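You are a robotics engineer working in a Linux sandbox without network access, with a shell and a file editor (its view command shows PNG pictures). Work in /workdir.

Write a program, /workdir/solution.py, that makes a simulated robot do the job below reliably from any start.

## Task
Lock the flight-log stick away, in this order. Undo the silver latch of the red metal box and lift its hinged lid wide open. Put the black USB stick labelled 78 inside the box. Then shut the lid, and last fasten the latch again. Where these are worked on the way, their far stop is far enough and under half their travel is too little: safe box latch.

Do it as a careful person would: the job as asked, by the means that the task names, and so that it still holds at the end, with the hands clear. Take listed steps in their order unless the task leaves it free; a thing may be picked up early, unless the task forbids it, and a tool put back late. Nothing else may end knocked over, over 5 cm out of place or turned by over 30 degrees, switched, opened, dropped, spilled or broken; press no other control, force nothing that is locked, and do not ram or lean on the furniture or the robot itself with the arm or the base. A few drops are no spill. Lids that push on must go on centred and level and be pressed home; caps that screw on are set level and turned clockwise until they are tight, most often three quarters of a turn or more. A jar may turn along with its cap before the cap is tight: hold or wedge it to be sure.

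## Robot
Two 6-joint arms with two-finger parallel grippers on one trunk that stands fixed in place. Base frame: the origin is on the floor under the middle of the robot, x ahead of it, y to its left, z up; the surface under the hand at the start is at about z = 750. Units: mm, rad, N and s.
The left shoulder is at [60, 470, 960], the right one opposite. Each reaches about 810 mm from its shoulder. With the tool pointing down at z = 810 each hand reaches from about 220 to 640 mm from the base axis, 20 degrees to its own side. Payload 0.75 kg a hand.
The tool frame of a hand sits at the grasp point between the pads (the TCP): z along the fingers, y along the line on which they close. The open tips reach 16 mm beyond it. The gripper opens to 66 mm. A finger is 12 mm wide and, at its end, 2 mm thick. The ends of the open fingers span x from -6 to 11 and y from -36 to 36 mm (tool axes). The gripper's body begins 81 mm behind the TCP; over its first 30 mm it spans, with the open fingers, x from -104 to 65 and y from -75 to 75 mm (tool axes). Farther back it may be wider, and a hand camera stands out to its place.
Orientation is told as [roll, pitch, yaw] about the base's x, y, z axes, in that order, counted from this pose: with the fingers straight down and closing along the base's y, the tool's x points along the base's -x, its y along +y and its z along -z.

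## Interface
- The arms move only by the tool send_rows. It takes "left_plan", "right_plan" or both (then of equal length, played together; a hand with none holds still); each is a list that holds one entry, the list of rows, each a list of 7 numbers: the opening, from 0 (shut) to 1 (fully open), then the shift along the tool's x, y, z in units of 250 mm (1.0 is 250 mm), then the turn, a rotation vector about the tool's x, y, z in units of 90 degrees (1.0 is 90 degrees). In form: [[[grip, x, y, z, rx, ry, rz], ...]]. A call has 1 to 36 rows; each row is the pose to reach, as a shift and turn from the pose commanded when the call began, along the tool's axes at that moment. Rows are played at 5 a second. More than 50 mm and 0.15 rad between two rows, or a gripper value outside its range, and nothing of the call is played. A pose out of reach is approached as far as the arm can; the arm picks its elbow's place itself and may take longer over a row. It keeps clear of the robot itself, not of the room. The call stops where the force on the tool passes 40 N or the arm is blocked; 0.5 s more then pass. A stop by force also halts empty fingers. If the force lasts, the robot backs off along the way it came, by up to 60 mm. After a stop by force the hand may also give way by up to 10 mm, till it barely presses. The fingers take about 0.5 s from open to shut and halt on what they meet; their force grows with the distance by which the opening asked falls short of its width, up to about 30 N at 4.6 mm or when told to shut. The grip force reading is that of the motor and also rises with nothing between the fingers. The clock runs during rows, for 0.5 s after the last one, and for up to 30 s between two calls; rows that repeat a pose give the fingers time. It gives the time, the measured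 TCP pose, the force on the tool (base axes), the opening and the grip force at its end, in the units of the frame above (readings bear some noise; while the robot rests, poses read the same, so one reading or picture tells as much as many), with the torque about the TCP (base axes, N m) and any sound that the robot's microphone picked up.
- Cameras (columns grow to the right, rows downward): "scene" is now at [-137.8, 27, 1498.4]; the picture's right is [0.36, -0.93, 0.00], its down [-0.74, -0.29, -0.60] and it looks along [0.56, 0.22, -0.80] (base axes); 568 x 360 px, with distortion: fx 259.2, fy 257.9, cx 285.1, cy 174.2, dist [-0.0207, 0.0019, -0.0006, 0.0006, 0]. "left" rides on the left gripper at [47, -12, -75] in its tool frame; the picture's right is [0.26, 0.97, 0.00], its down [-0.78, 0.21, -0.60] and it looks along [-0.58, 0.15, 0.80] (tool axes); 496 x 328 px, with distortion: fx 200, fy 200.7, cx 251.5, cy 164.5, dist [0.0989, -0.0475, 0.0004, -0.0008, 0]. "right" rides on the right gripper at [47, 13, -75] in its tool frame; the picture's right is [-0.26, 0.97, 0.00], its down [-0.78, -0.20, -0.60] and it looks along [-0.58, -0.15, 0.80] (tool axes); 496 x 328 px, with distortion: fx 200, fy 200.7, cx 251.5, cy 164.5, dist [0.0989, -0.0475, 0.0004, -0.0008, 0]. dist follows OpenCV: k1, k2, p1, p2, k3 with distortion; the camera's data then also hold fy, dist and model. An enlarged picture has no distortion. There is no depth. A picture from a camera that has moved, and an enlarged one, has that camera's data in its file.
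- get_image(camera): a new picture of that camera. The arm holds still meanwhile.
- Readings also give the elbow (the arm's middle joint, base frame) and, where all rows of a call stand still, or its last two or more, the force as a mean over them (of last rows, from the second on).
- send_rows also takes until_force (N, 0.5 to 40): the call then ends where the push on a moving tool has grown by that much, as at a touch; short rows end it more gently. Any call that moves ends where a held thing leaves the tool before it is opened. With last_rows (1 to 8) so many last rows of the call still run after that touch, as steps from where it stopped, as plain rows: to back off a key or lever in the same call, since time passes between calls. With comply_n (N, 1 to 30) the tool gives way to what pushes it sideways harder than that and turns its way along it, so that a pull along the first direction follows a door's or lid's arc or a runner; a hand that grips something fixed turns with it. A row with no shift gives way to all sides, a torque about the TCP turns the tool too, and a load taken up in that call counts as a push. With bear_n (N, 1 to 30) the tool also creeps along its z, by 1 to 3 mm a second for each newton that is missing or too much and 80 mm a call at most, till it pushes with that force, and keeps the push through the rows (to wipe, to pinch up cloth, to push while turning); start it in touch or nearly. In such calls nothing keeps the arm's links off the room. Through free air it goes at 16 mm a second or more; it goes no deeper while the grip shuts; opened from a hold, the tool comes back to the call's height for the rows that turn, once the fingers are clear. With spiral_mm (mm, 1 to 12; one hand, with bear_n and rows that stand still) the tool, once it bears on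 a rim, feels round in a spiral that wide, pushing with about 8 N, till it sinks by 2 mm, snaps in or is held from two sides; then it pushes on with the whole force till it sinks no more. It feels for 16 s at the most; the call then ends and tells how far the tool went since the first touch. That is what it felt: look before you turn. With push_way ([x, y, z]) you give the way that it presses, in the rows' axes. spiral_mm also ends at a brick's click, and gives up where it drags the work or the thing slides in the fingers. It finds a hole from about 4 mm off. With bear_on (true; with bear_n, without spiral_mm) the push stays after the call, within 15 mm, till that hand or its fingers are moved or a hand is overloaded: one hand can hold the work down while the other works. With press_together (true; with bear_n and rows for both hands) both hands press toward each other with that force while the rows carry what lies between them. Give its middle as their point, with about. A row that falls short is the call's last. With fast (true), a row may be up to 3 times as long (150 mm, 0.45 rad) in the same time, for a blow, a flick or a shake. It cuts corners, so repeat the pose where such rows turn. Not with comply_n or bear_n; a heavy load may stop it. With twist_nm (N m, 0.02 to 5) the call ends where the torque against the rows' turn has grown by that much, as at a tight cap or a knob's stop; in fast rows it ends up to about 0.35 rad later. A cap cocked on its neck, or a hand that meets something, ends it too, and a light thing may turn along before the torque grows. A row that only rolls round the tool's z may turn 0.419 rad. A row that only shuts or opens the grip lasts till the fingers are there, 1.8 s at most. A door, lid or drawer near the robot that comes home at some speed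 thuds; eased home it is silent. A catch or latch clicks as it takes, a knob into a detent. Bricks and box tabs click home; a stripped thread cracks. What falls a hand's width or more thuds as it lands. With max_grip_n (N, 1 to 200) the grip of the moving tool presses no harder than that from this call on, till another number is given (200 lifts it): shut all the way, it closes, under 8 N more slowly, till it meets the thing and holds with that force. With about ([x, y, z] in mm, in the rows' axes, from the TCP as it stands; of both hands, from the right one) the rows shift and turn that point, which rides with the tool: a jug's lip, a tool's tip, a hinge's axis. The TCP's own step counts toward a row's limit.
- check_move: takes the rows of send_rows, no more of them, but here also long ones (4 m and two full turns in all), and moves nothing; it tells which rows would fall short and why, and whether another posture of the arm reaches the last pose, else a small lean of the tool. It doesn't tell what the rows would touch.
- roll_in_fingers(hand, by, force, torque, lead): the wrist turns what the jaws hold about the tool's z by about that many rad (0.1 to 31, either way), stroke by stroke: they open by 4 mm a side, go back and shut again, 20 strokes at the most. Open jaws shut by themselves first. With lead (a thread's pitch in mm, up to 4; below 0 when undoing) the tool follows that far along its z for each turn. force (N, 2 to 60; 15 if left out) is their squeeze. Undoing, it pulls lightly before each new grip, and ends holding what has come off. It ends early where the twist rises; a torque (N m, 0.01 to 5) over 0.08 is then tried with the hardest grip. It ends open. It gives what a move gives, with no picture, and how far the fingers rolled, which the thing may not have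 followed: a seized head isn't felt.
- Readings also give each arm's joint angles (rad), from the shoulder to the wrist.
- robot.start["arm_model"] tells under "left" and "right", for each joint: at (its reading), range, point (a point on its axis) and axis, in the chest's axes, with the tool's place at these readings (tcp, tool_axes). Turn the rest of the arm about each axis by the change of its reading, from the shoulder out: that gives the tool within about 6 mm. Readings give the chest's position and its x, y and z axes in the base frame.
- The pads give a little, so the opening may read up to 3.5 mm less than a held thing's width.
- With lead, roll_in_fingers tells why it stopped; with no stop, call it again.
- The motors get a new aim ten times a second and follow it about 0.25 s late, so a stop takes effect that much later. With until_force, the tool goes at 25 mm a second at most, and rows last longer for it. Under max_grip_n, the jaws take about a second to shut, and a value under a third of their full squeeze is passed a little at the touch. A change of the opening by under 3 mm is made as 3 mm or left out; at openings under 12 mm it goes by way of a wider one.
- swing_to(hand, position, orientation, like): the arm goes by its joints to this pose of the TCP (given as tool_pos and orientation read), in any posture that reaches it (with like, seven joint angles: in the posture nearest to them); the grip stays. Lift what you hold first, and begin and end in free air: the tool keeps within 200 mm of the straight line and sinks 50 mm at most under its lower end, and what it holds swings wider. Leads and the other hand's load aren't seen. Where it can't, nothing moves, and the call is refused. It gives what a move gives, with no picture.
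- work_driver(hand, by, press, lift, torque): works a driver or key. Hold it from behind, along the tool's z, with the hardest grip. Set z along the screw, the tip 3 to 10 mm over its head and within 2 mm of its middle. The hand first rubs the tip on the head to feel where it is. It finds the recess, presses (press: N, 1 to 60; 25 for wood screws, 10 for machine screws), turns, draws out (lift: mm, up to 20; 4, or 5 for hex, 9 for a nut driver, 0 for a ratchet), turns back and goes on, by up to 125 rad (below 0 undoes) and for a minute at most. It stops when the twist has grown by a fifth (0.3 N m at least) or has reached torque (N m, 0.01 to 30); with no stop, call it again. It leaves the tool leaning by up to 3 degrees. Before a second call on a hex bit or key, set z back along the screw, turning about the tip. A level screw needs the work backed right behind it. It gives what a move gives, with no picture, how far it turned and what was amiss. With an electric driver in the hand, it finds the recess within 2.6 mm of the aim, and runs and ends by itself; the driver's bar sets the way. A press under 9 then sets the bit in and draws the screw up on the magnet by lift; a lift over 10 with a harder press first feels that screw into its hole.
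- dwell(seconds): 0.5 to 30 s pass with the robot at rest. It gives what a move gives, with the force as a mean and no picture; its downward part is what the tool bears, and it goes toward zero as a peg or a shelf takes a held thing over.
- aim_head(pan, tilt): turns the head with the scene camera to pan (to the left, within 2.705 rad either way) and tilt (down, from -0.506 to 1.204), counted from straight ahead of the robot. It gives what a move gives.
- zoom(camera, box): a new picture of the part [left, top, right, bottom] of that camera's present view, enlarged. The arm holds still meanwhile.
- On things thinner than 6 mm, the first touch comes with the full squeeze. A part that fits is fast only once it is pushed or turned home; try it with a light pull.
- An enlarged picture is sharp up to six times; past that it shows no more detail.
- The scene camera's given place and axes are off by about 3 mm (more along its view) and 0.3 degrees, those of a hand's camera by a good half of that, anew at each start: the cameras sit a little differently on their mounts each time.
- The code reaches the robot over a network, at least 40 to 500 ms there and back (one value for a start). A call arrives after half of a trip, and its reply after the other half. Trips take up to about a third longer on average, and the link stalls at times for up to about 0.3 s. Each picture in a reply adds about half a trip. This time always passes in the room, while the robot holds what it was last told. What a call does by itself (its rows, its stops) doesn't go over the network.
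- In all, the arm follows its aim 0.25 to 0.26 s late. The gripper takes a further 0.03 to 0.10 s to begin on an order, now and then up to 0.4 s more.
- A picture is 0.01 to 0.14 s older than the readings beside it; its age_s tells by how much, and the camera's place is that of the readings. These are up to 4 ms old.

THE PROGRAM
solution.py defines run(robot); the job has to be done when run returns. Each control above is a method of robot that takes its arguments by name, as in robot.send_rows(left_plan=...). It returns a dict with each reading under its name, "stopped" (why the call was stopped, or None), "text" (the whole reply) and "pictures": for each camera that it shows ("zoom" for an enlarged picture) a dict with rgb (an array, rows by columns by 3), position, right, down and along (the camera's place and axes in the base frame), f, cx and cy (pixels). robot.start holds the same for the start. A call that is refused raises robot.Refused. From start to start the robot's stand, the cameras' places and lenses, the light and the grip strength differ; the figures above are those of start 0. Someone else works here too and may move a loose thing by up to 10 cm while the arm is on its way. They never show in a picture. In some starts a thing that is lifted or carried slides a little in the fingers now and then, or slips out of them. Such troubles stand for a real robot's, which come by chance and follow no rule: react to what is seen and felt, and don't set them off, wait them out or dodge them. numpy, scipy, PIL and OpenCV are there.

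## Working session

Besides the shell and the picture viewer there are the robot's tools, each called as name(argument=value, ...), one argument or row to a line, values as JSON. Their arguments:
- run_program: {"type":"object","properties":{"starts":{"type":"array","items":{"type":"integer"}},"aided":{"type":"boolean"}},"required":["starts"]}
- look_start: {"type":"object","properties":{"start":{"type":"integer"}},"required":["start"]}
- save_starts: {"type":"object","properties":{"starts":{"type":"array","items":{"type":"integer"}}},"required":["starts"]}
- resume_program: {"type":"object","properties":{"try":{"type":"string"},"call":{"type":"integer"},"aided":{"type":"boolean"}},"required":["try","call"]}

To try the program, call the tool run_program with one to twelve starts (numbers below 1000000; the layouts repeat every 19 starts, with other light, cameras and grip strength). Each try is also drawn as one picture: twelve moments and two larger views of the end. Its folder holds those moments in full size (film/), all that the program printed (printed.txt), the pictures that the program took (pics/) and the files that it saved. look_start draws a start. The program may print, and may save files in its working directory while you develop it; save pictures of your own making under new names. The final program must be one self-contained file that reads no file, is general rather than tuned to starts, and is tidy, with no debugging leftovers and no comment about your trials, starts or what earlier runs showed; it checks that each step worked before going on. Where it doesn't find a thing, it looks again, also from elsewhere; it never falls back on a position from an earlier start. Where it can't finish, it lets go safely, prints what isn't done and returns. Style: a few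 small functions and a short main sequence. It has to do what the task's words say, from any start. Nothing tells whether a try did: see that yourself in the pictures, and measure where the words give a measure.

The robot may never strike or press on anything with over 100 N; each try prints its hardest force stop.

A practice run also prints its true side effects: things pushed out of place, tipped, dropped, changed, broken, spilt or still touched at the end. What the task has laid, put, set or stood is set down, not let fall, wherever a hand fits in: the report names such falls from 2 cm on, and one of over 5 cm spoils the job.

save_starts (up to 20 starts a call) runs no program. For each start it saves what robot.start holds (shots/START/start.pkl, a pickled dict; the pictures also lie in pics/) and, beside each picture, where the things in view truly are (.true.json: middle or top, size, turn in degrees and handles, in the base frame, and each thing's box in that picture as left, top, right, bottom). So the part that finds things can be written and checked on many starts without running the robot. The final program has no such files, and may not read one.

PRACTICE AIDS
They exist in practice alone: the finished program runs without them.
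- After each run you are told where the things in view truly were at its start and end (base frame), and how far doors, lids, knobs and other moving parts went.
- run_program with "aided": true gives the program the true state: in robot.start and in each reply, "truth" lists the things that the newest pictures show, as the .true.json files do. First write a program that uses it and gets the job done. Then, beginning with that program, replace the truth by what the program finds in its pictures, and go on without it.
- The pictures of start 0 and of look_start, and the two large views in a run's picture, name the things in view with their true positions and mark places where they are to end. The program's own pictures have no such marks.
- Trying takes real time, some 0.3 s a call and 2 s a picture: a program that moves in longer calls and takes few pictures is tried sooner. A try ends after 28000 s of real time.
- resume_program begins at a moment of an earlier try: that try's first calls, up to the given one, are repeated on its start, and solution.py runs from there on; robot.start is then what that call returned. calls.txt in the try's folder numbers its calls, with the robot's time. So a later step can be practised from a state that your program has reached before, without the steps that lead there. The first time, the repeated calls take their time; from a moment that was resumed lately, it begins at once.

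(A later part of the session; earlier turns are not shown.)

```bash
cd /workdir; sed -n 1,380p dev/main.py
```

```text
"""Lock the flight-log stick away: unlatch and open the red box, put the stick in, shut and latch the box.

Poses are 4 x 4 matrices in the base frame; lengths are in mm and angles in degrees.
"""
import contextlib
import itertools

import cv2
import numpy as np
from numpy.linalg import inv, norm
from scipy.ndimage import map_coordinates
from scipy.optimize import least_squares
from scipy.spatial.transform import Rotation

TABLE = 750.0

# The box in its own frame: origin in the middle of the rim, x towards the hinge, z up.
BODY = np.array([[-85, -140, -100], [85, 140, 0]])
LID = np.array([[-87, -142, 0], [87, 142, 3]])
HINGE, LID_OPEN, HANDLE = (88, 0, 0), 100, (-79, 12, 33)
LATCH, LATCH_OPEN = (-98, -90, 5), -90

# The stick in its own frame: origin in the middle of the top of its body, x towards the plug, z up.
STICK_THICKNESS = 9
LABEL = np.array([[2, -7, 0], [22, -7, 0], [22, 7, 0], [2, 7, 0]])

JOINT_LAG = np.array([0.002, 0.007, 0, 0.0065, 0, 0.0025, 0])  # rad by which friction holds each joint back
RIGHT_SHOULDER = np.array([60, -470, 960])
OPEN = 66  # widest opening of the fingers


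class Failed(Exception):
    """A step of the job could not be done."""


# ---------------------------------------------------------------- poses

def shift(x=0, y=0, z=0):
    pose = np.eye(4)
    pose[:3, 3] = x, y, z
    return pose


def turn(x=0, y=0, z=0, about=(0, 0, 0)):
    pose = np.eye(4)
    pose[:3, :3] = Rotation.from_rotvec(np.radians([x, y, z])).as_matrix()
    return shift(*about) @ pose @ shift(*np.negative(about))


def apply(pose, points):
    return np.asarray(points, float) @ pose[:3, :3].T + pose[:3, 3]


def place(pose):
    return pose[:3, 3]


def angles(pose):
    return np.degrees(Rotation.from_matrix(pose[:3, :3]).as_rotvec())


def bearing(pose):
    return np.degrees(np.arctan2(pose[1, 0], pose[0, 0]))


def gap(a, b):
    """Shift and turn that lead from pose a to pose b."""
    return np.r_[place(b) - place(a), angles(b @ inv(a))]


def nudge(pose, by):
    """The shift and turn `by`, taken about the origin of `pose`, as a motion of the base frame."""
    return shift(*by[:3]) @ turn(*by[3:], about=place(pose))


DOWN = turn(y=180)
REST = {'left': shift(250, 420, 1120) @ DOWN, 'right': shift(280, -450, 1120) @ DOWN}


# ---------------------------------------------------------------- seeing

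class Picture:
    def __init__(self, reply, motion=np.eye(4)):
        data, = reply['pictures'].values()
        self.rgb, self.focal = data['rgb'], data['f']
        self.lens = (np.array([[data['f'], 0, data['cx']], [0, data.get('fy', data['f']), data['cy']], [0, 0, 1.]]),
                     np.array(data.get('dist', np.zeros(5)), float))
        axes = Rotation.from_matrix(np.c_[data['right'], data['down'], data['along']])
        self.pose = motion @ shift(*data['position']) @ turn(*np.degrees(axes.as_rotvec()))

    def rays(self, pixels):
        """Unit directions in the camera's axes."""
        flat = cv2.undistortPoints(np.reshape(pixels, (-1, 1, 2)).astype(float), *self.lens)[:, 0]
        rays = np.c_[flat, np.ones(len(flat))]
        return rays / norm(rays, axis=1, keepdims=True)

    def pixels(self, points):
        points = apply(inv(self.pose), np.reshape(points, (-1, 3)))
        pixels = cv2.projectPoints(points, np.zeros(3), np.zeros(3), *self.lens)[0][:, 0]
        pixels[norm(points[:, :2], axis=1) > 1.5 * points[:, 2]] = -9
        return pixels

    def colours(self, points):
        pixels = self.pixels(points).astype(np.float32).reshape(*points.shape[:2], 2)
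        return cv2.remap(self.rgb, pixels, None, cv2.INTER_LINEAR).astype(np.float32)

    def plan(self, frame, width, height, scale):
        """View from straight above of the xy plane of `frame`, with `scale` pixels to the mm."""
        x, y = np.meshgrid(*[(np.arange(size * scale) + 0.5) / scale - size / 2 for size in (width, height)])
        return self.colours(apply(frame, np.dstack([x, -y, 0 * x])))


def on_level(camera, rays, height):
    """Where rays of a camera meet the level plane at that height."""
    rays = rays @ camera[:3, :3].T
    return place(camera) + rays * (height - camera[2, 3]) / rays[:, 2:]


def enlarged(robot, camera, overview, point, times):
    size = np.array(overview.rgb.shape[1::-1])
    half = size / times / 2
    middle = np.clip(overview.pixels(point)[0], half, size - half)
    return robot.zoom(camera=camera, box=[int(v) for v in (*(middle - half), *(middle + half))])


def is_red(rgb):
    r, g, b = cv2.split(np.log(rgb + 4))
    return np.uint8(r - g - 0.7 * (g - b) > 0.27)


def red_outline(picture):
    """Rays to the edge of the large red patches, found to a fraction of a pixel."""
    rgb = picture.rgb.astype(np.float32)
    red = cv2.morphologyEx(is_red(cv2.GaussianBlur(rgb, (0, 0), 1)), cv2.MORPH_OPEN, np.ones((3, 3)))
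    red = cv2.morphologyEx(red, cv2.MORPH_CLOSE, np.ones((9, 9)))
    patches = cv2.findContours(red, cv2.RETR_EXTERNAL, cv2.CHAIN_APPROX_NONE)[0]
    least = max(400, 0.15 * max(map(cv2.contourArea, patches), default=0))
    patches = [p[:, 0].astype(float) for p in patches if cv2.contourArea(p) >= least]
    if not patches:
        return None
    edge = np.vstack(patches)[::2]
    across = np.vstack([np.roll(p, -3, 0) - np.roll(p, 3, 0) for p in patches])[::2, ::-1] * (-1, 1)
    across /= norm(across, axis=1, keepdims=True) + 1e-9
    probes = edge[:, None] + np.linspace(-3.5, 3.5, 15)[:, None] * across[:, None]
    colour = np.dstack([map_coordinates(c, probes.T[::-1], order=1, cval=np.nan).T for c in cv2.split(rgb)])
    inner, outer = colour[:, :2].mean(1, keepdims=True), colour[:, -2:].mean(1, keepdims=True)
    share = ((colour - outer) * (inner - outer)).sum(2) / (((inner - outer) ** 2).sum(2) + 1e-9)
    edge += across * (share.clip(-0.2, 1.2).mean(1, keepdims=True) - 0.5) * 7.5
    edge = edge[outer[:, 0, 0] > 0.5 * inner[:, 0, 0]]  # where the dark robot hides the box there is no true edge
    return picture.rays(edge) if len(edge) > 40 else None


CORNERS = np.array(list(itertools.product((0, 1), repeat=3)))
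EDGES = np.array([(i, j) for i, j in itertools.combinations(range(8), 2) if abs(CORNERS[i] - CORNERS[j]).sum() == 1])


def outside(rays, pose, block):
    """The angle in rad by which each ray passes outside a block."""
    corners = apply(pose, block[CORNERS, [0, 1, 2]])
    sides = np.cross(corners[EDGES[:, 0]], corners[EDGES[:, 1]])
    sides = np.vstack([sides, -sides]) / np.tile(norm(sides, axis=1), 2)[:, None]
    sides = sides[(sides @ corners.T).max(1) < 1e-6]
    return (rays @ sides.T).max(1, initial=-1)


def fit_outline(picture, model, spread):
    """Find the changes for which model(changes) = (camera, box, lid angle) explains the red outline.

    Returns them with the share of the outline that they explain.
    """
    rays, changes = red_outline(picture), np.zeros(len(spread))
    if rays is None:
        return changes, 0

    def miss(changes):
        camera, box, lid = model(changes)
        body = inv(camera) @ box
        cover = body @ turn(y=lid, about=HINGE)
        return picture.focal * np.minimum(outside(rays, body, BODY), outside(rays, cover, LID))

    def cost(changes, pixels):
        misses = miss(changes)
        weight = np.where(misses > 0, 2, -1)
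        return np.r_[weight * np.sqrt(np.log1p((misses / weight / pixels) ** 2)), 2 * changes / spread]

    for pixels in (20, 8, 3, 1):
        changes = least_squares(cost, changes, x_scale=spread, max_nfev=15, args=(pixels,)).x
    return changes, np.mean(1 / (1 + miss(changes) ** 2))


def lid_angle(picture, box):
    """The turn at which the lid's front edge lies on the upper end of the red; 0 if the lid is not raised."""
    turns, edge = np.arange(70, LID_OPEN + 1), [(LID[0, 0] - 1, y, 0) for y in range(-130, 131, 5)]
    colours = picture.colours(np.array([apply(box @ turn(y=a, about=HINGE), edge) for a in turns]))
    red = is_red(colours) * (colours[..., 0] > 0.6 * np.percentile(colours[0, :, 0], 80))
    share = red.mean(1)
    return turns[np.minimum.accumulate(share) >= share[0] / 2][-1] if share[0] > 0.25 else 0


def find_box(robot):
    """The box's pose and the angle of its lid, from the scene camera."""
    for pan in (0.1, 0.5, -0.4):
        robot.aim_head(pan=pan, tilt=0.9)
        overview = Picture(robot.get_image(camera='scene'))
        rays = red_outline(overview)
        if rays is None:
            continue
        outline = on_level(overview.pose, rays, TABLE + 100)
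        front = np.percentile(outline[:, 0], 5)
        box = shift(front + 135, np.median(outline[outline[:, 0] < front + 250, 1]), TABLE + 100)
        picture = Picture(enlarged(robot, 'scene', overview, apply(box, (0, 0, 30)), 2.2))
        lid = LID_OPEN
        for _ in range(2):
            changes, share = fit_outline(picture, lambda c: (picture.pose, box @ shift(*c[:2]) @ turn(z=c[2]), lid),
                                         np.array([50, 50, 20]))
            box = box @ shift(*changes[:2]) @ turn(z=changes[2])
            lid = lid_angle(picture, box)
        if share > 0.3:
            return box, lid
    raise Failed('the red box was not found')


def latch_angle(picture, box):
    """The turn of the latch at which its tongue looks most like bare metal."""
    tongue = np.array([(x, y, 4) for x in range(17, 28) for y in range(-7, 8)])
    turns = np.arange(LATCH_OPEN - 10, 11, 2)
    colours = picture.colours(np.array([apply(box @ shift(*LATCH) @ turn(z=a), tongue) for a in turns])) + 4
    return turns[np.log(colours[..., 0] / colours[..., 1]).mean(1).argmin()]


def labelled_face():
    """The white 78 on black at 10 pixels to the mm, and the place of its middle along the stick."""
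    ring = np.array([(np.cos(a), np.sin(a)) for a in np.linspace(0, 2 * np.pi, 40)])
    seven = np.array([(41, 36), (109, 36), (107, 48), (88, 72), (72, 102), (63, 128), (60, 145)])
    strokes = [np.int32(s.round()) for s in (seven, ring * (29.5, 27) + (173, 59), ring * (34, 30) + (173, 115))]
    return cv2.polylines(np.zeros((180, 250), np.float32), strokes, False, 255, 17), 12


def blank_face():
    """The same for a stick that lies label down: a dark bar on a light ground."""
    return np.pad(np.zeros((220, 600), np.float32), 80, constant_values=255), 0


def find_face(picture, near, reach, face):
    """Rays to the corners of the label's place if that face of the stick shows within reach of the pose `near`."""
    drawing, middle = face()
    coarse, fine = (cv2.resize(drawing, None, fx=f, fy=f, interpolation=cv2.INTER_AREA) for f in (0.1, 0.4))
    size, coarse = np.array(coarse.shape[::-1]), cv2.GaussianBlur(coarse, (0, 0), 0.8)
    plan = cv2.pyrDown(picture.plan(near, 2 * reach, 2 * reach, 2)[..., 0])
    grain = np.float32(np.indices(plan.shape).sum(0) % 2 * 12)  # keeps faint patterns from matching
    matches = []
    for angle in range(-180, 180, 10) if face is labelled_face else range(-90, 90, 10):
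        turned = cv2.warpAffine(plan, cv2.getRotationMatrix2D((reach - 0.5, reach - 0.5), -angle, 1), plan.shape)
        _, score, _, corner = cv2.minMaxLoc(cv2.matchTemplate(turned + grain, coarse, cv2.TM_CCOEFF_NORMED))
        matches.append((score, angle, *(corner + size / 2 - reach) * (1, -1)))
    score, angle, x, y = max(matches)
    frame = near @ turn(z=angle) @ shift(x, y)
    try:
        likeness, warp = cv2.findTransformECC(
            cv2.GaussianBlur(fine, (0, 0), 1.5), picture.plan(frame, *size + 10, 4)[..., 0],
            np.float32([[1, 0, 20], [0, 1, 20]]), cv2.MOTION_AFFINE if face is labelled_face else cv2.MOTION_EUCLIDEAN,
            (3, 60, 1e-5), None, 5)
    except cv2.error:
        return None
    if score < 0.7 or likeness < 0.8:
        return None
    corners = ((LABEL[:, :2] - (middle, 0)) * (4, -4) + 2 * size - 0.5) @ warp[:, :2].T + warp[:, 2] - 2 * size - 19.5
    return picture.rays(picture.pixels(apply(frame, np.c_[corners / (4, -4), np.zeros(4)])))


def stick_pose(camera, rays, height):
    corners = on_level(camera, rays, height)
    along = corners[1] + corners[2] - corners[0] - corners[3]
    return shift(*corners.mean(0)) @ turn(z=np.degrees(np.arctan2(along[1], along[0]))) @ shift(*-LABEL.mean(0))


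# ---------------------------------------------------------------- moving

class Hand:
    """One arm. `error` is the shift and turn from where its motors read to where the tool truly is."""

    reply = None  # the newest readings, shared by both hands

    def __init__(self, robot, side):
        self.robot, self.side, Hand.reply = robot, side, robot.start
        self.opening, self.error, self.lead, self.joint_ways = OPEN, np.zeros(6), np.zeros(6), np.zeros(7)

    def read(self, name):
        return np.array(self.reply[f'{self.side}_{name}'])

    def pose(self):
        axes = Rotation.from_euler('xyz', self.read('orientation'))
        reading = shift(*self.read('tool_pos')) @ turn(*np.degrees(axes.as_rotvec())) @ DOWN
        return nudge(reading, self.error) @ reading

    def jacobian(self, joints):
        model, pose, points, axes = self.robot.start['arm_model'][self.side], np.eye(4), [], []
        for point, axis, change in zip(model['point'], np.array(model['axis']), joints - model['at']):
            points.append(apply(pose, point))
            axes.append(pose[:3, :3] @ axis)
            pose = pose @ turn(*np.degrees(axis * change), about=point)
        return np.c_[np.cross(axes, apply(pose, model['tcp']) - points), np.degrees(axes)].T

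    def lag(self, jacobian):
        """The shift and turn by which friction and, at the shoulder, the arm's weight hold the tool back."""
        lag, reach = JOINT_LAG * self.joint_ways, norm(jacobian[:3, 0])
        lag[1] += 0.009 + 2.5e-5 * reach * (self.joint_ways[1] - 2)
        return jacobian @ lag

    def play(self, path, **options):
        """Pass through the poses, leading each joint by its lag. False if the robot stopped on the way."""
        start = last = self.pose()
        joints, rows = self.read('joint angles'), []
        jacobian, tool_axes = self.jacobian(joints), (turn(*-self.error[3:]) @ start)[:3, :3]
        for pose in path:
            step = np.linalg.pinv(jacobian) @ gap(last, pose)
            self.joint_ways = np.clip(self.joint_ways + np.clip(step / 0.0025, -1, 1), -1, 1)
            joints, last = joints + step, pose
            jacobian = self.jacobian(joints)
            change = gap(start, pose) + self.lag(jacobian) - self.lead
            rows.append([self.opening / OPEN, *change[:3] @ tool_axes / 250, *change[3:] @ start[:3, :3] / 90])
        Hand.reply = self.robot.send_rows(**{f'{self.side}_plan': [np.array(rows).tolist()]}, **options)
        self.lead = np.zeros(6) if self.reply['stopped'] else self.lag(jacobian)
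        return not self.reply['stopped']

    def move(self, goal, within=None, step=22):
        """Go straight to a pose and, given a tolerance, settle there. False if something was in the way."""
        for _ in range(4):
            start = self.pose()
            way = gap(start, goal)
            count = int(max(1, norm(way[:3]) / step, norm(way[3:]) / 5.5)) + 1
            if not self.play([nudge(start, way * k / count) @ start for k in range(1, min(count, 36) + 1)]):
                return False
            miss = norm(gap(self.pose(), goal)[:3])
            if count <= 36 and (within is None or miss < within or miss > 20):
                break
        return within is None or miss < within + 4

    def touch_down(self):
        """Sink until the fingers, or what they hold, rest lightly on something."""
        self.play([self.pose()] * 5, bear_n=2, push_way=(-self.pose()[2, :3]).tolist())

    def fingers(self, opening, force=22):
        """Open or shut the fingers and return the width that they come to."""
        self.opening = opening
        self.play([self.pose()] * 3, max_grip_n=force)
        return self.width()

    def width(self):
        return float(self.read('gripper_width'))

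    def has_stick(self):
        return self.opening == 0 and 7.5 < self.width() < 26

    def picture(self, point=None):
        """What the hand's camera sees, enlarged about a point if one is given."""
        motion = nudge(shift(*self.read('tool_pos')), self.error)
        picture = Picture(self.robot.get_image(camera=self.side), motion)
        return picture if point is None else Picture(enlarged(self.robot, self.side, picture, point, 2), motion)

    def rest(self):
        if self.pose()[2, 3] < TABLE + 170:
            self.move(shift(z=TABLE + 190 - self.pose()[2, 3]) @ self.pose())
        if norm(gap(self.pose(), REST[self.side])) > 25:
            self.move(REST[self.side])


# ---------------------------------------------------------------- the box

def face_box(hand):
    """Bring the hand over the latch and true it up by the box's outline. Returns the box, lid and latch angles."""
    hand.opening = OPEN
    for _ in range(4):
        box, lid = find_box(hand.robot)
        for height in (150, 70):
            hand.move(box @ shift(*LATCH) @ shift(z=height) @ DOWN, within=3)
            picture, tool = hand.picture(), hand.pose()
            changes, share = fit_outline(picture, lambda c: (nudge(tool, c) @ picture.pose, box, lid),
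                                         np.repeat([10, 6], 3))
            if share < 0.35 or norm(changes[:3]) > height / 6:
```

```bash
cd /workdir; sed -n 380,760p dev/main.py
```

```text
            if share < 0.35 or norm(changes[:3]) > height / 6:
                break
            hand.error = hand.error + changes
        else:
            return box, lid, latch_angle(hand.picture(apply(box, LATCH)), box)
    raise Failed('the hand could not make out the box')


def set_latch(hand, goal):
    for tries_left in range(3, -1, -1):
        box, lid, angle = face_box(hand)
        if abs(angle - goal) <= 12:
            return
        if not tries_left:
            raise Failed('the latch could not be turned')
        knob = box @ shift(*LATCH) @ turn(z=angle) @ shift(z=25) @ DOWN
        hand.opening = 26
        if hand.move(shift(z=22) @ knob, within=1.5) and hand.move(knob, within=1.5, step=10):
            if 1.5 < hand.fingers(0) < 9:
                sweep = goal - angle + 6 * np.sign(goal - angle)
                hand.move(turn(z=sweep, about=place(hand.pose())) @ hand.pose())
            hand.fingers(20)
        hand.move(shift(z=60) @ hand.pose())


def handle_grasp(box, lid):
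    """The tool on the lid's handle, leaning towards its shoulder and away from the lid's edge."""
    bar = apply(turn(y=lid, about=HINGE), HANDLE)
    return box @ shift(*bar) @ turn(y=lid / 10) @ turn(x=-25) @ turn(z=-90) @ DOWN @ shift(z=-4)


def over_handle(grasp, height):
    """A pose over one at the handle; the higher it is, the less it leans away from the robot, to stay in reach."""
    return shift(z=height) @ turn(y=1.5 * height * grasp[0, 2], about=place(grasp)) @ grasp


def swing_lid(hand, box, lid, goal):
    """Lead the handle round the hinge, slowly at the end, and lightly up to the stop.

    A lid that stands steep is pushed with loose fingers, as a tight grip would drag the box along.
    """
    play = shift(*gap(handle_grasp(box, lid), hand.pose())[:3])
    eased = np.interp(range(1, 53), (0, 4, 26, 52), (0, 0.08, 0.87, 1))
    for part in np.array_split(lid + (goal + 2.5 * np.sign(goal - lid) - lid) * eased, 6):
        if goal and part[0] > 55:
            hand.opening = 13
        if not hand.play([play @ handle_grasp(box, angle) for angle in part]) or hand.width() < 1.5:
            return


def set_lid(hand, goal):
    box, lid = find_box(hand.robot)
    for _ in range(4):
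        grasp = handle_grasp(box, lid)
        hand.opening = 26
        hand.move(shift(z=max(0, grasp[2, 3] + 75 - hand.pose()[2, 3])) @ hand.pose())
        hand.move(over_handle(grasp, 75))
        if hand.move(over_handle(grasp, 30), within=3) and hand.move(grasp, within=3, step=12):
            if 1.5 < hand.fingers(0) < 9:
                swing_lid(hand, box, lid, goal)
            hand.fingers(24)
        hand.move(over_handle(hand.pose(), 75), within=8, step=15)
        hand.move(shift(*apply(box, LATCH)[:2], max(hand.pose()[2, 3], box[2, 3] + 150)) @ DOWN)
        hand.rest()
        if abs(find_box(hand.robot)[1] - goal) < 6:
            return
        box, lid, _ = face_box(hand)
    raise Failed('the lid could not be moved')


# ---------------------------------------------------------------- the stick

# Blocks, each given by two corners, that hold the hand (tool axes) and what stands in its way.
FINGERS = [((-6 - d / 3, -35 - d / 2.8, 16 - d), (6 + d / 3, 35 + d / 2.8, 16 - d)) for d in range(0, 73, 12)]
HAND = FINGERS + [((-22, -76, -102), (22, 76, -81)), ((-108, -22, -135), (0, 22, -97)),  # rails, housing
                  ((20, 3, -95), (53, 26, -72)), ((53, 3, -88), (65, 26, -82)),  # camera
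                  ((-35, -35, -240), (35, 35, -135))]  # wrist
ROBOT_BASE = ((-500, -700, 790), (181, 700, 818))
DRONE = shift(270, -270, -100) @ turn(z=-45)
SCREENS = (shift(318, -448, -57) @ turn(y=17), [((-12, -75, -40), (8, 75, 44)), ((-12, -190, -40), (8, 48, 134))])
SURROUNDINGS = [  # frames as seen from the box, with their blocks
    SCREENS,
    (shift(), [((-87, -142, -100), (87, 142, 0)), ((-110, -120, -20), (-85, -80, 23)),  # box, latch
               ((83, -142, 0), (120, 142, 175)), ((40, -236, -45), (290, -195, 5))]),  # lid, arm of the drone
    (DRONE, [((0, 0, 50), (74, 90, 95)), ((27, -15, 58), (42, 0, 72)),  # computer, plug
             ((25, -10, 95), (74, 90, 190)), ((33, -42, 126), (70, 0, 160)),  # body, transmitter
             ((46, -75, 124), (62, -42, 146)),  # socket of the aerial
             ((-230, -164, 50), (-163, -97, 135)), ((-204, -138, 135), (-189, -123, 161))]),  # motor, shaft
    (DRONE @ shift(55, -42, 34) @ turn(z=135) @ turn(y=-15), [((-5, -12, -4), (60, 2, 4))]),  # strut
    (DRONE @ shift(53, -70, 142) @ turn(x=31, y=-4), [((-6, -8, -5), (6, 8, 190)),  # aerial
                                                      ((-28, -28, 188), (28, 28, 244))])]
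HANDOVER = shift(282, -178, TABLE + 70) @ turn(z=127)  # the stick's pose where both hands reach it


def tool_at(tips, yaw, lean):
    """The tool with its fingertips at that place; a positive lean raises the side with the camera."""
    return shift(*tips) @ turn(z=yaw) @ turn(y=lean) @ DOWN @ shift(z=-16)


def surface(block):
    """Points all over the faces of a block."""
    low, high = np.array(block)
    points = np.array(list(itertools.product(*map(np.linspace, low, high, np.ceil((high - low) / 14).astype(int) + 1))))
    return points[((points == low) | (points == high)).any(1)]


def clearance(points, block):
    """The least distance from a block, below zero inside it, of each row of points."""
    beyond = np.maximum(block[0] - points, points - block[1]).T.copy()
    return (norm(beyond.clip(0), axis=0) + beyond.max(0).clip(None, 0)).min(0)


def room_at(poses, points, obstacles):
    """The least distance of the hand's points from the obstacles at each of the poses."""
    points = np.array([apply(pose, points) for pose in poses])
    return np.min([clearance(apply(inv(frame), points), block) for frame, block in obstacles], axis=0)


def gate(grasp, desk):
    """The pose in the open, low on the robot's side of the desk, from which the right hand comes in."""
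    return shift(*apply(desk, (-20, -470, 50)) - place(grasp)) @ grasp


def short_of(grasp):
    """The pose from which the fingers slide level into a grasp."""
    return shift(*-45 * grasp[:2, 2] / norm(grasp[:2, 2]), 8) @ grasp


def looks(start, grasp):
    """The poses on the way from `start` to a grasp at which the hand's camera, tipped up, checks the aim."""
    last = shift(z=22) @ short_of(grasp) @ turn(y=8, about=(0, 0, 16))
    way = place(start) - place(last)
    return [shift(*way / norm(way) * back) @ last for back in (50, 25, 0)]


def grasps(stick):
    """Grasps of either end of the stick, each with a cost.

    Off centre, one finger passes close by a corner and swings the stick in as it shuts.
    """
    for end, skew, lean in itertools.product((1, -1), range(-60, 61, 6), (42, 38, 26)):
        yaw = (bearing(stick) + skew + 90 * end + 270) % 360 - 180
        cost = 0.3 * abs(lean - 38)
        if abs(skew) < 40:
            tips = apply(stick, (end * (0.2 * abs(skew) - 13), 0, 4 - STICK_THICKNESS))
            yield tool_at(tips, yaw, lean), cost + 0.1 * abs(skew)
        side = np.sign(skew)
        corner = apply(stick, (-30 * end, 10 * end * side, 4 - STICK_THICKNESS))
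        for overlap in (12, 6) if skew else ():
            tips = corner + apply(turn(z=yaw), (-overlap, side * (OPEN / 2 - 5), 0))
            yield tool_at(tips, yaw, lean), cost + 17 - overlap + 0.15 * abs(skew - 20 * side)


def best_grasp(stick, desk, tried):
    """The grasp that leaves the right hand most room, other than those that were tried."""
    def merit(candidate):
        grasp, cost = candidate
        wrist, yaw = apply(grasp, (0, 0, -200)) - RIGHT_SHOULDER, bearing(grasp @ DOWN)
        if not np.degrees(np.arctan2(wrist[1], wrist[0])) - 170 < yaw < 100:
            return -np.inf  # beyond the range of the last joint
        stops = [grasp, short_of(grasp), looks(gate(grasp, desk), grasp)[-1], gate(grasp, desk)]
        way_back = [a + (b - a) * k for a, b in zip(stops, stops[1:]) for k in np.arange(0, 1, 12 / norm(b - a))[:12]]
        room = room_at(way_back, hand, obstacles)
        if room[4:].min() < -4:
            return -np.inf  # things may be met only in the last, slow slide
        if room_at(way_back, hand[hand[:, 2] < -22], obstacles[:len(SCREENS[1])]).min() < 0:
            return -np.inf  # the screens tip over unless they are met low down, by the fingertips
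        cost += 8 * max(np.flatnonzero(room < 0), default=0) + 2 * max(0, 6 - room.min())
        cost += 0.3 * max(0, norm(wrist) - 555) + 8 * sum(norm(gap(grasp, old)) < 10 for old in tried)
        return min(16, room.min()) - cost

    obstacles = [(desk @ frame, block) for frame, blocks in SURROUNDINGS for block in blocks] + [(shift(), ROBOT_BASE)]
    hand = np.vstack([surface(block) for block in HAND])
    best = max(grasps(stick), key=merit)
    if merit(best) == -np.inf:
        raise Failed('the stick lies where the hand cannot get at it')
    return best[0]


def true_up(hand, stick, sightings):
    """Correct the hand's error so that all its sightings of the label agree with the stick's pose."""
    label = apply(stick, LABEL)

    def cost(error):
        terms = [(error - hand.error) / np.repeat([12, 4], 3)]
        for age, (tool, camera, rays) in enumerate(reversed(sightings)):
            miss = (on_level(nudge(tool, error) @ camera, rays, stick[2, 3]) - label)[:, :2]
            terms += [miss.mean(0) / (0.5 + 0.5 * age), (miss - miss.mean(0)).ravel() / (0.3 + 0.2 * age)]
        return np.concatenate(terms)

    hand.error = least_squares(cost, hand.error).x


def close_in(hand, way, stick, face):
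    """Follow the way look by look. Returns how often the stick was seen; None if it has moved or the way is barred."""
    hand.opening, sightings = OPEN, []
    for pose in way:
        if not hand.move(pose, within=3):
            return None
        picture, reading = hand.picture(place(stick)), shift(*hand.read('tool_pos'))
        rays = find_face(picture, stick, 110, face)
        if rays is not None:
            if norm(gap(stick, stick_pose(picture.pose, rays, stick[2, 3]))) > (16 if sightings else 33):
                return None
            sightings.append((reading, inv(nudge(reading, hand.error)) @ picture.pose, rays))
            true_up(hand, stick, sightings)
    return len(sightings)


def fetch(right, stick, face, desk, tried):
    """Grip the stick where it lies. True if the hand has it."""
    grasp = best_grasp(stick, desk, tried)
    start = gate(grasp, desk)
    right.opening = OPEN
    right.move(start)
    seen = close_in(right, looks(start, grasp), stick, face)
    stays_put = any(norm(gap(grasp, old)[:3]) < 30 for old in tried)
    if (seen or seen == 0 and stays_put) and right.move(short_of(grasp), within=3, step=10):
        for _ in range(3):
            if right.move(grasp, step=6):
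                break
        if norm(gap(right.pose(), grasp)[:2]) < 13:
            right.touch_down()
            right.fingers(0, force=14)
        if not right.has_stick():
            right.fingers(OPEN)
        right.move(short_of(right.pose()), step=10)
        if right.has_stick():
            return True
    tried.append(grasp)
    if norm(gap(right.pose(), grasp)[:3]) < 58:
        right.move(looks(start, grasp)[-1])
    right.move(start)
    return False


def carry(hand, way):
    """Take the stick through the poses. False if something was in the way or the stick was lost."""
    return all(hand.has_stick() and hand.move(pose, within=4, step=20) for pose in way) and hand.has_stick()


def let_go(hand):
    """Lay down the stick if the hand has it, then open the fingers and draw back."""
    for _ in range(3):
        if hand.has_stick():
            hand.move(shift(z=min(0, TABLE + 25 - hand.pose()[2, 3])) @ hand.pose(), step=10)
            hand.touch_down()
    hand.fingers(36)
    hand.move(shift(z=8) @ hand.pose() @ shift(z=-35), step=15)


def hand_over(right, left, stick, face):
    """Pass the stick, which the right hand has just gripped, to the left. True if the left has it."""
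    yaw, lean = bearing(HANDOVER) - 180, np.degrees(np.arccos(-right.pose()[2, 2]))
    give, take = tool_at(apply(HANDOVER, (-13, 0, -5)), yaw, lean), tool_at(apply(HANDOVER, (18, 0, -12)), yaw, -34)
    held = HANDOVER if right.pose()[:3, 2] @ stick[:3, 0] > 0 else HANDOVER @ turn(z=180)
    lifted, clear, error_at_box = right.pose() @ shift(z=-30), take @ shift(z=-110), left.error
    if carry(right, [lifted, shift(60, -90, -10) @ give, give]):
        close_in(left, [take @ shift(z=-back) for back in (108, 73, 38)], held, labelled_face)
        if right.has_stick() and left.move(take, within=3, step=10):
            left.fingers(0, force=14)
        if left.has_stick():
            right.fingers(40)
            right.move(right.pose() @ shift(z=-50))
        else:
            left.opening = OPEN
            left.move(clear)
    left.error = error_at_box
    if right.has_stick():
        let_go(right)
    right.move(shift(30, -90, 50) @ right.pose())
    return left.has_stick()


def put_in(left, box):
    """Lay the stick on the middle of the box's floor."""
    floor = tool_at(apply(box, (-6, 0, -94)), bearing(box) - 90, 0)
    above = shift(z=145) @ floor
    if carry(left, [shift(-15, 30, 70) @ left.pose(), shift(-45, -160) @ above, above, shift(z=40) @ floor]):
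        left.move(floor, step=5)
        left.opening = 36
    let_go(left)


def find_stick(left, right, desk, last):
    """The stick's pose and upper face, looked for from where it was last outwards, by one camera after the other."""
    spots = [shift(x, y, TABLE + 2 + STICK_THICKNESS) for x in (560, 230) for y in (-130, 170, -430, 470)]
    if last is not None:
        spots = [shift(*place(last)[:2], spots[0][2, 3]), *sorted(spots, key=lambda spot: norm(gap(spot, last)[:3]))]
    for hand, stand in ((None, None), (right, tool_at((270, -150, TABLE + 150), 0, 30)),
                        (left, tool_at(apply(desk, (-90, -70, 130)), 0, 0)),
                        (right, tool_at(apply(desk, (110, -370, 20)), -115, 38))):
        left.rest()
        right.rest()
        if hand:
            hand.opening = OPEN
            hand.move(shift(-100, 0, 20) @ stand)
            hand.move(stand)
        overview = None if hand else Picture(left.robot.get_image(camera='scene'))
        for spot in spots:
            if hand and norm(gap(stand, spot)[:3]) > 330:
                continue
            point = place(spot)
            picture = hand.picture(point) if hand else Picture(enlarged(left.robot, 'scene', overview, point, 4.5))
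            for face in (labelled_face, blank_face)[:1 if last is None else 2]:
                rays = find_face(picture, spot, 260, face)
                if rays is not None:
                    return stick_pose(picture.pose, rays, spot[2, 3]), face
        if hand:
            hand.move(shift(-100, 0, 20) @ stand)
    raise Failed('the stick was not found')


def stow_stick(left, right, desk):
    """The right hand fetches the stick and passes it to the left, which can reach the floor of the box."""
    stick, tried = None, []
    for _ in range(14):
        stick, face = find_stick(left, right, desk, stick)
        box, _ = find_box(left.robot)
        if (abs(apply(inv(box), place(stick))[:2]) < BODY[1, :2]).all():
            return
        left.rest()
        if fetch(right, stick, face, desk, tried):
            passed, stick = hand_over(right, left, stick, face), HANDOVER
            if passed:
                put_in(left, box)
                stick = box
    raise Failed('the stick could not be put into the box')


def withdraw(hand):
    """Let go of whatever the hand holds and take it out of the way."""
    with contextlib.suppress(hand.robot.Refused):
        if hand.opening == 0:
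            let_go(hand)
        hand.rest()


def run(robot):
    left, right = Hand(robot, 'left'), Hand(robot, 'right')
    to_do = ['undo the latch', 'open the lid', 'put the stick in the box', 'shut the lid', 'fasten the latch']
    try:
        right.rest()
        desk = shift(*place(find_box(robot)[0]))
        for step in (lambda: set_latch(left, LATCH_OPEN),
                     lambda: set_lid(left, LID_OPEN),
                     lambda: stow_stick(left, right, desk),
                     lambda: set_lid(left, 0),
                     lambda: set_latch(left, 0)):
            step()
            del to_do[0]
    except (Failed, robot.Refused) as trouble:
        print(f'Stopped: {trouble}. Not done: {", ".join(to_do)}.')
    withdraw(left)
    withdraw(right)
```

```bash
cd /workdir; cat dev/dbg.py; cat dev/drop.py; cat dev/s5.py; sed -n 120,175p runs/037_start45/log.txt | cut -c1-220
```

```text
# ======== development logging (not part of the solution)
import pickle as _pk, builtins as _b, time as _t
np.set_printoptions(suppress=True,linewidth=220,precision=1)
_lf=open('log.txt','w'); _S={'n':0,'log':[],'truth':{},'t':0}
def _p(*a): _b.print('%3d'%_S['n'],*a,file=_lf,flush=True)
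class _Logged:
    def __init__(s,robot): s._r=robot; s.start=robot.start; s.Refused=robot.Refused; _S['log'].append(('start',{},robot.start))
    def __getattr__(s,n):
        f=getattr(s._r,n)
        def g(**kw):
            r=f(**kw); _S['n']+=1; _S['log'].append((n,kw,r))
            for t in r.get('truth',[]):
                if t['name'] in ('usb stick','battery safe box','safe box latch','safe box lid') and 'centre' in t:
                    v=round(t['now']) if 'now' in t else (t['centre'],t['yaw'],t['tilt'])
                    if _S['truth'].get(t['name'])!=v: _S['truth'][t['name']]=v; _p('      TRUE',t['name'],v)
            return r
        return g
def _wrap(name,show):
    f=globals()[name]
    def g(*a,**k):
        t=_t.process_time(); r=f(*a,**k); _p('   ',name,*show(r,*a,**k),'(%.1fs)'%(_t.process_time()-t)); return r
    globals()[name]=g
def _P(T): return None if T is None else np.r_[place(T),bearing(T)]
_play=Hand.play
def _play2(s,path,**k):
    r=_play(s,path,**k); P=s.pose(); e=gap(path[-1],P)
    extra=[l for l in s.reply['text'].split('\n') if l.startswith('heard')]
    _p(s.side[0],s.reply['t'],'n%d'%len(path),place(P).round(),'e',e[:3],'%.1f'%norm(e[3:]),'F',s.read('wrist_force').round().astype(int),'w',s.width(),(s.reply['stopped'] or '')[:110],*extra); return r
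Hand.play=_play2
_wrap('find_box',lambda r,*a:(_P(r[0]),'lid %.1f'%r[1]))
_fit=fit_outline
def fit_outline(p,m,s):
    r=_fit(p,m,s)
    _p('    fit',r[0],'%.2f'%r[1])
    return r
_wrap('latch_angle',lambda r,*a:(r,))
_wrap('find_face',lambda r,p,near,reach,face:(face.__name__[:3],None if r is None else _P(stick_pose(p.pose,r,near[2,3])),))
_wrap('true_up',lambda r,h,*a:(h.error,))
_wrap('face_box',lambda r,h,*a:(h.error,))
for _n in ('fetch','close_in','hand_over','carry'): _wrap(_n,lambda r,*a:(r,))
_wrap('best_grasp',lambda r,st,*a:(apply(r,(0,0,16)),'in stick',apply(inv(st)@r,(0,0,16)),'head %.0f lean %.0f'%(bearing(r@DOWN)+180,np.degrees(np.arccos(-r[2,2])))))
_run=run
def run(robot):
    robot=_Logged(robot)
    try: (globals().get('_main') or _run)(robot)
    finally: _pk.dump(_S['log'],open('log.pkl','wb'))

_carry0=carry; _plan=[]
def carry(hand, way):
    if not _plan:
        rng=np.random.default_rng(int(abs(hand.robot.start['left_tool_pos'][1]*10+hand.robot.start['right_tool_pos'][0]*100)))
        _plan.append([('left',0,1),('left',1,rng.uniform(.2,.6)),('left',1,rng.uniform(.6,1)),('left',1,rng.uniform(.6,1)),('left',2,rng.uniform(0,.3)),('right',1,rng.uniform(.1,1)),('right',2,rng.uniform(.3,1))][rng.integers(7)])
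    if len(_plan)==1 and hand.side==_plan[0][0]:
        _plan.append(1); _,k,frac=_plan[0]
        _carry0(hand, way[:k]); p=hand.pose(); hand.move(nudge(p, gap(p,way[k])*frac)@p)
        _p('DROP',_plan[0],place(hand.pose())); hand.fingers(30); hand.fingers(0)
        return False
    return _carry0(hand, way)

def _main(robot):
    if 'arm_model' not in robot.start: robot.start['arm_model']=_pk.load(open('/workdir/shots/0/start.pkl','rb'))['arm_model']
    left,right=Hand(robot,'left'),Hand(robot,'right')
    desk=shift(321.6,219.6,850); stick,tried=None,[]
    try:
      for _ in range(5):
        stick,face=find_stick(left,right,desk,stick)
        if fetch(right,stick,face,desk,tried):
            hand_over(right,left,stick,face); return
    except Failed as e: print(e)
 91     true_up [24.   2.4 -5.6  5.   0.5 -2.2] (0.0s)
 91     close_in 3 (0.5s)
 92 l 127.2 n4 [ 266. -157.  821.] e [ 0.5 -0.9  0. ] 0.3 F [-5 23  3] w 65.9 
 93       TRUE usb stick ([264.0, -178.0, 821.0], 37.0, 84)
 93 l 130.8 n3 [ 269. -158.  821.] e [ 2.3 -0.2 -0.6] 0.4 F [-1  6  4] w 19.7 
 94 r 132.3 n3 [ 296. -199.  827.] e [0.3 0.7 0.3] 0.3 F [ 3  2 -5] w 39.9 
 95 r 133.6 n3 [ 315. -225.  863.] e [-0.7  1.  -1.1] 0.4 F [ -3   0 -10] w 39.9 
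 96 r 135.3 n5 [ 344. -315.  914.] e [-1.1 -0.1  0.2] 0.3 F [ -4   1 -10] w 39.9 
 96     hand_over True (0.5s)
 97       TRUE usb stick ([248.0, -149.0, 894.0], 37.0, 84)
 97 l 136.7 n4 [ 234. -128.  899.] e [-0.8 -0.8  3.8] 0.6 F [  5 -22  -4] w 19.7 
 97     carry True (0.0s)
 98       TRUE usb stick ([262.0, -30.0, 891.0], 13.0, 110)
 98 l 138.8 n7 [262.  -9. 905.] e [-0.3  0.8 -5. ] 0.3 F [  8 -20  -3] w 19.7 
 98 DROP ('left', 1, 0.6347232198011691) [261.5  -8.8 905.5]
 99       TRUE usb stick ([253.0, 0.0, 755.0], 4.0, 90)
 99 l 140.1 n3 [261.  -6. 905.] e [-0.4  2.4 -0.5] 0.5 F [  4 -10  -5] w 29.8  heard: thud
100 l 142.4 n3 [261.  -6. 905.] e [-0.2  0.1  0.4] 0.3 F [  6 -14  -4] w 0.0 
101 l 143.9 n3 [262.  -6. 905.] e [0.7 0.4 0.1] 0.3 F [  8 -18   0] w 35.9 
102 l 145.2 n3 [258.   3. 945.] e [-0.8  0.6 -2.4] 0.2 F [-1  2 -9] w 35.9 
103 l 150.1 n21 [ 247.  423. 1099.] e [ -3.3   2.9 -20.8] 2.2 F [ 1 -2 -8] w 35.9 
104 r 151.1 n2 [ 342. -316.  937.] e [-3.5 -0.2 -3.4] 0.5 F [-3  1 -9] w 39.9 
105 r 154.4 n13 [ 277. -449. 1116.] e [-3.2  1.  -3.9] 0.6 F [  0   1 -10] w 39.9 
107     find_face lab [261.   -8.8 761.   93.5] (0.6s)
110     fit [ 1.2 30.1 -0. ] 0.54
110     fit [ 0.  0. -0.] 0.54
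110     find_box [328.6 218.7 850.   -0. ] lid 100.0 (0.1s)
110     best_grasp [261.7 -20.5 756. ] in stick [-11.8  -0.   -5. ] head 100 lean 38 (1.6s)
111 r 162.7 n16 [ 312. -252.  903.] e [ 2.9 -1.4  2.9] 1.4 F [2 0 6] w 65.7 
112 r 165.0 n8 [ 279. -120.  821.] e [-1.4 -1.4 -0.9] 0.5 F [-7 -9  5] w 65.7 
114     find_face lab [268.6  -9.9 761.   94.6] (0.1s)
114     true_up [10.7  0.1  0.9  2.5  1.1 -0.6] (0.0s)
115 r 166.7 n2 [275. -98. 810.] e [-0.5 -0.1  0.7] 0.1 F [ -7 -10   6] w 65.7 
117     find_face lab [260.7  -9.4 761.   93.6] (0.2s)
117     true_up [11.6 -0.   2.8  2.1  1.4 -0.6] (0.0s)
118       TRUE usb stick ([212.0, 37.0, 755.0], 5.0, 90)
118 r 168.4 n2 [271. -76. 797.] e [0.4 0.  0.1] 0.2 F [ -6 -10   6] w 65.7 
119       TRUE usb stick ([208.0, 41.0, 755.0], 5.0, 90)
120     find_face lab None (0.1s)
120     close_in 2 (0.5s)
121 r 170.3 n3 [272. -74. 777.] e [1.  1.  0.3] 0.5 F [ -8 -11   6] w 65.7 
122 r 172.6 n8 [264. -31. 768.] e [ 0.4 -0.4 -0.6] 0.3 F [ -6 -11   6] w 65.7 
123 r 174.3 n5 [264. -29. 766.] e [ 0.5  1.3 -2.2] 0.2 F [ -8 -14  11] w 65.5 
124 r 178.6 n3 [268. -29. 765.] e [ 4.1  0.8 -1.1] 0.4 F [-3 -8  7] w 0.0 
125 r 179.8 n3 [261. -26. 765.] e [-6.9  2.2  0.8] 1.1 F [2 3 0] w 58.6 stopped in row 1 (right hand): the force on the tool passed its limit at 40 N (the readings are from after the
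126 r 181.4 n5 [271. -68. 777.] e [1.4 2.2 3.8] 0.5 F [  8  12 -10] w 65.5 
127 r 182.5 n2 [270. -77. 797.] e [-0.6 -0.5  0.4] 0.2 F [ 8 10 -9] w 65.5 
128 r 185.2 n10 [ 306. -252.  897.] e [-3.  -1.5 -3.1] 0.5 F [10  5 -7] w 65.5 
128     fetch False (2.2s)
129 r 186.2 n2 [ 304. -254.  938.] e [-1.5 -2.4 -2.2] 0.2 F [ -2   0 -12] w 65.5 
130 r 190.1 n16 [ 279. -449. 1116.] e [-1.5  1.3 -4.2] 0.7 F [  1   1 -10] w 65.5 
132     find_face lab None (0.7s)
132     find_face bla None (0.6s)
133     find_face lab None (0.8s)
133     find_face bla None (0.5s)
134     find_face lab None (0.8s)
```

```bash
cd /workdir; sed -n 125,165p runs/037_start45/calls.txt | cut -c1-250; ls runs/037_start45; cat dev/t15.py
```

```text
125 179.8 s send_rows
126 181.4 s send_rows
127 182.5 s send_rows
128 185.2 s send_rows
129 186.2 s send_rows
130 190.1 s send_rows
131 190.4 s get_image
132 190.7 s zoom
133 192.2 s zoom
134 193.7 s zoom
135 195.3 s zoom
136 196.7 s zoom
137 198.2 s zoom
138 199.8 s zoom
139 201.4 s zoom
140 203.0 s zoom
141 208.6 s send_rows
142 210.3 s send_rows
143 210.5 s get_image
144 210.7 s zoom
145 212.7 s aim_head
146 212.8 s get_image
147 213.1 s zoom
148 218.6 s send_rows
149 221.2 s send_rows
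150 222.3 s send_rows
151 222.5 s get_image
152 222.8 s zoom
153 224.1 s send_rows
154 224.3 s get_image
155 224.6 s zoom
156 225.9 s send_rows
157 226.0 s get_image
158 226.3 s zoom
159 227.4 s send_rows
160 228.2 s send_rows
161 229.1 s send_rows
162 230.0 s send_rows
163 231.3 s send_rows
164 234.4 s send_rows
165 235.7 s send_rows
calls.txt
film
film.png
log.pkl
log.txt
pics
printed.txt
solution.py
import sys; sys.path.insert(0,'/workdir/dev')
from main import *
np.set_printoptions(suppress=True,precision=0,linewidth=200)
names=['recv','phone','box','latch','lid','darm','comp','plug','body','trans','sock','motor','shaft','strut','stalk','ball','base']
desk=shift(*map(float,sys.argv[1].split(',')),850); x,y,a=map(float,sys.argv[2].split(',')); stick=shift(x,y,761)@turn(z=a)
obstacles = [(desk @ frame, block) for frame, blocks in SURROUNDINGS for block in blocks] + [(shift(), ROBOT_BASE)]
hand = np.vstack([surface(block) for block in HAND]); rows=[]
for grasp,cost in grasps(stick):
    wrist, yaw = apply(grasp, (0, 0, -200)) - RIGHT_SHOULDER, bearing(grasp @ DOWN)
    if not np.degrees(np.arctan2(wrist[1], wrist[0])) - 170 < yaw < 100: continue
    stops = [grasp, short_of(grasp), looks(gate(grasp, desk), grasp)[-1], gate(grasp, desk)]
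    way_back = [a + (b - a) * k for a, b in zip(stops, stops[1:]) for k in np.arange(0, 1, 12 / norm(b - a))[:12]]
    points = np.array([apply(pose, hand) for pose in way_back])
    rooms = np.array([clearance(apply(inv(frame), points), block) for frame, block in obstacles])
    rows.append((min(rooms[:2].min(),rooms[:,4:].min()+4),'head %3.0f lean %2.0f cost %4.1f'%(yaw+180,np.degrees(np.arccos(-grasp[2,2])),cost),apply(inv(stick)@grasp,(0,0,16))[:2],
      ' '.join('%s %.0f/%.0f'%(n,r[:4].min(),r[4:].min()) for n,r in zip(names,rooms) if r.min()<3)))
for r in sorted(rows,key=lambda r:-r[0])[:int(sys.argv[3])]: print('%.0f'%r[0],*r[1:])
```

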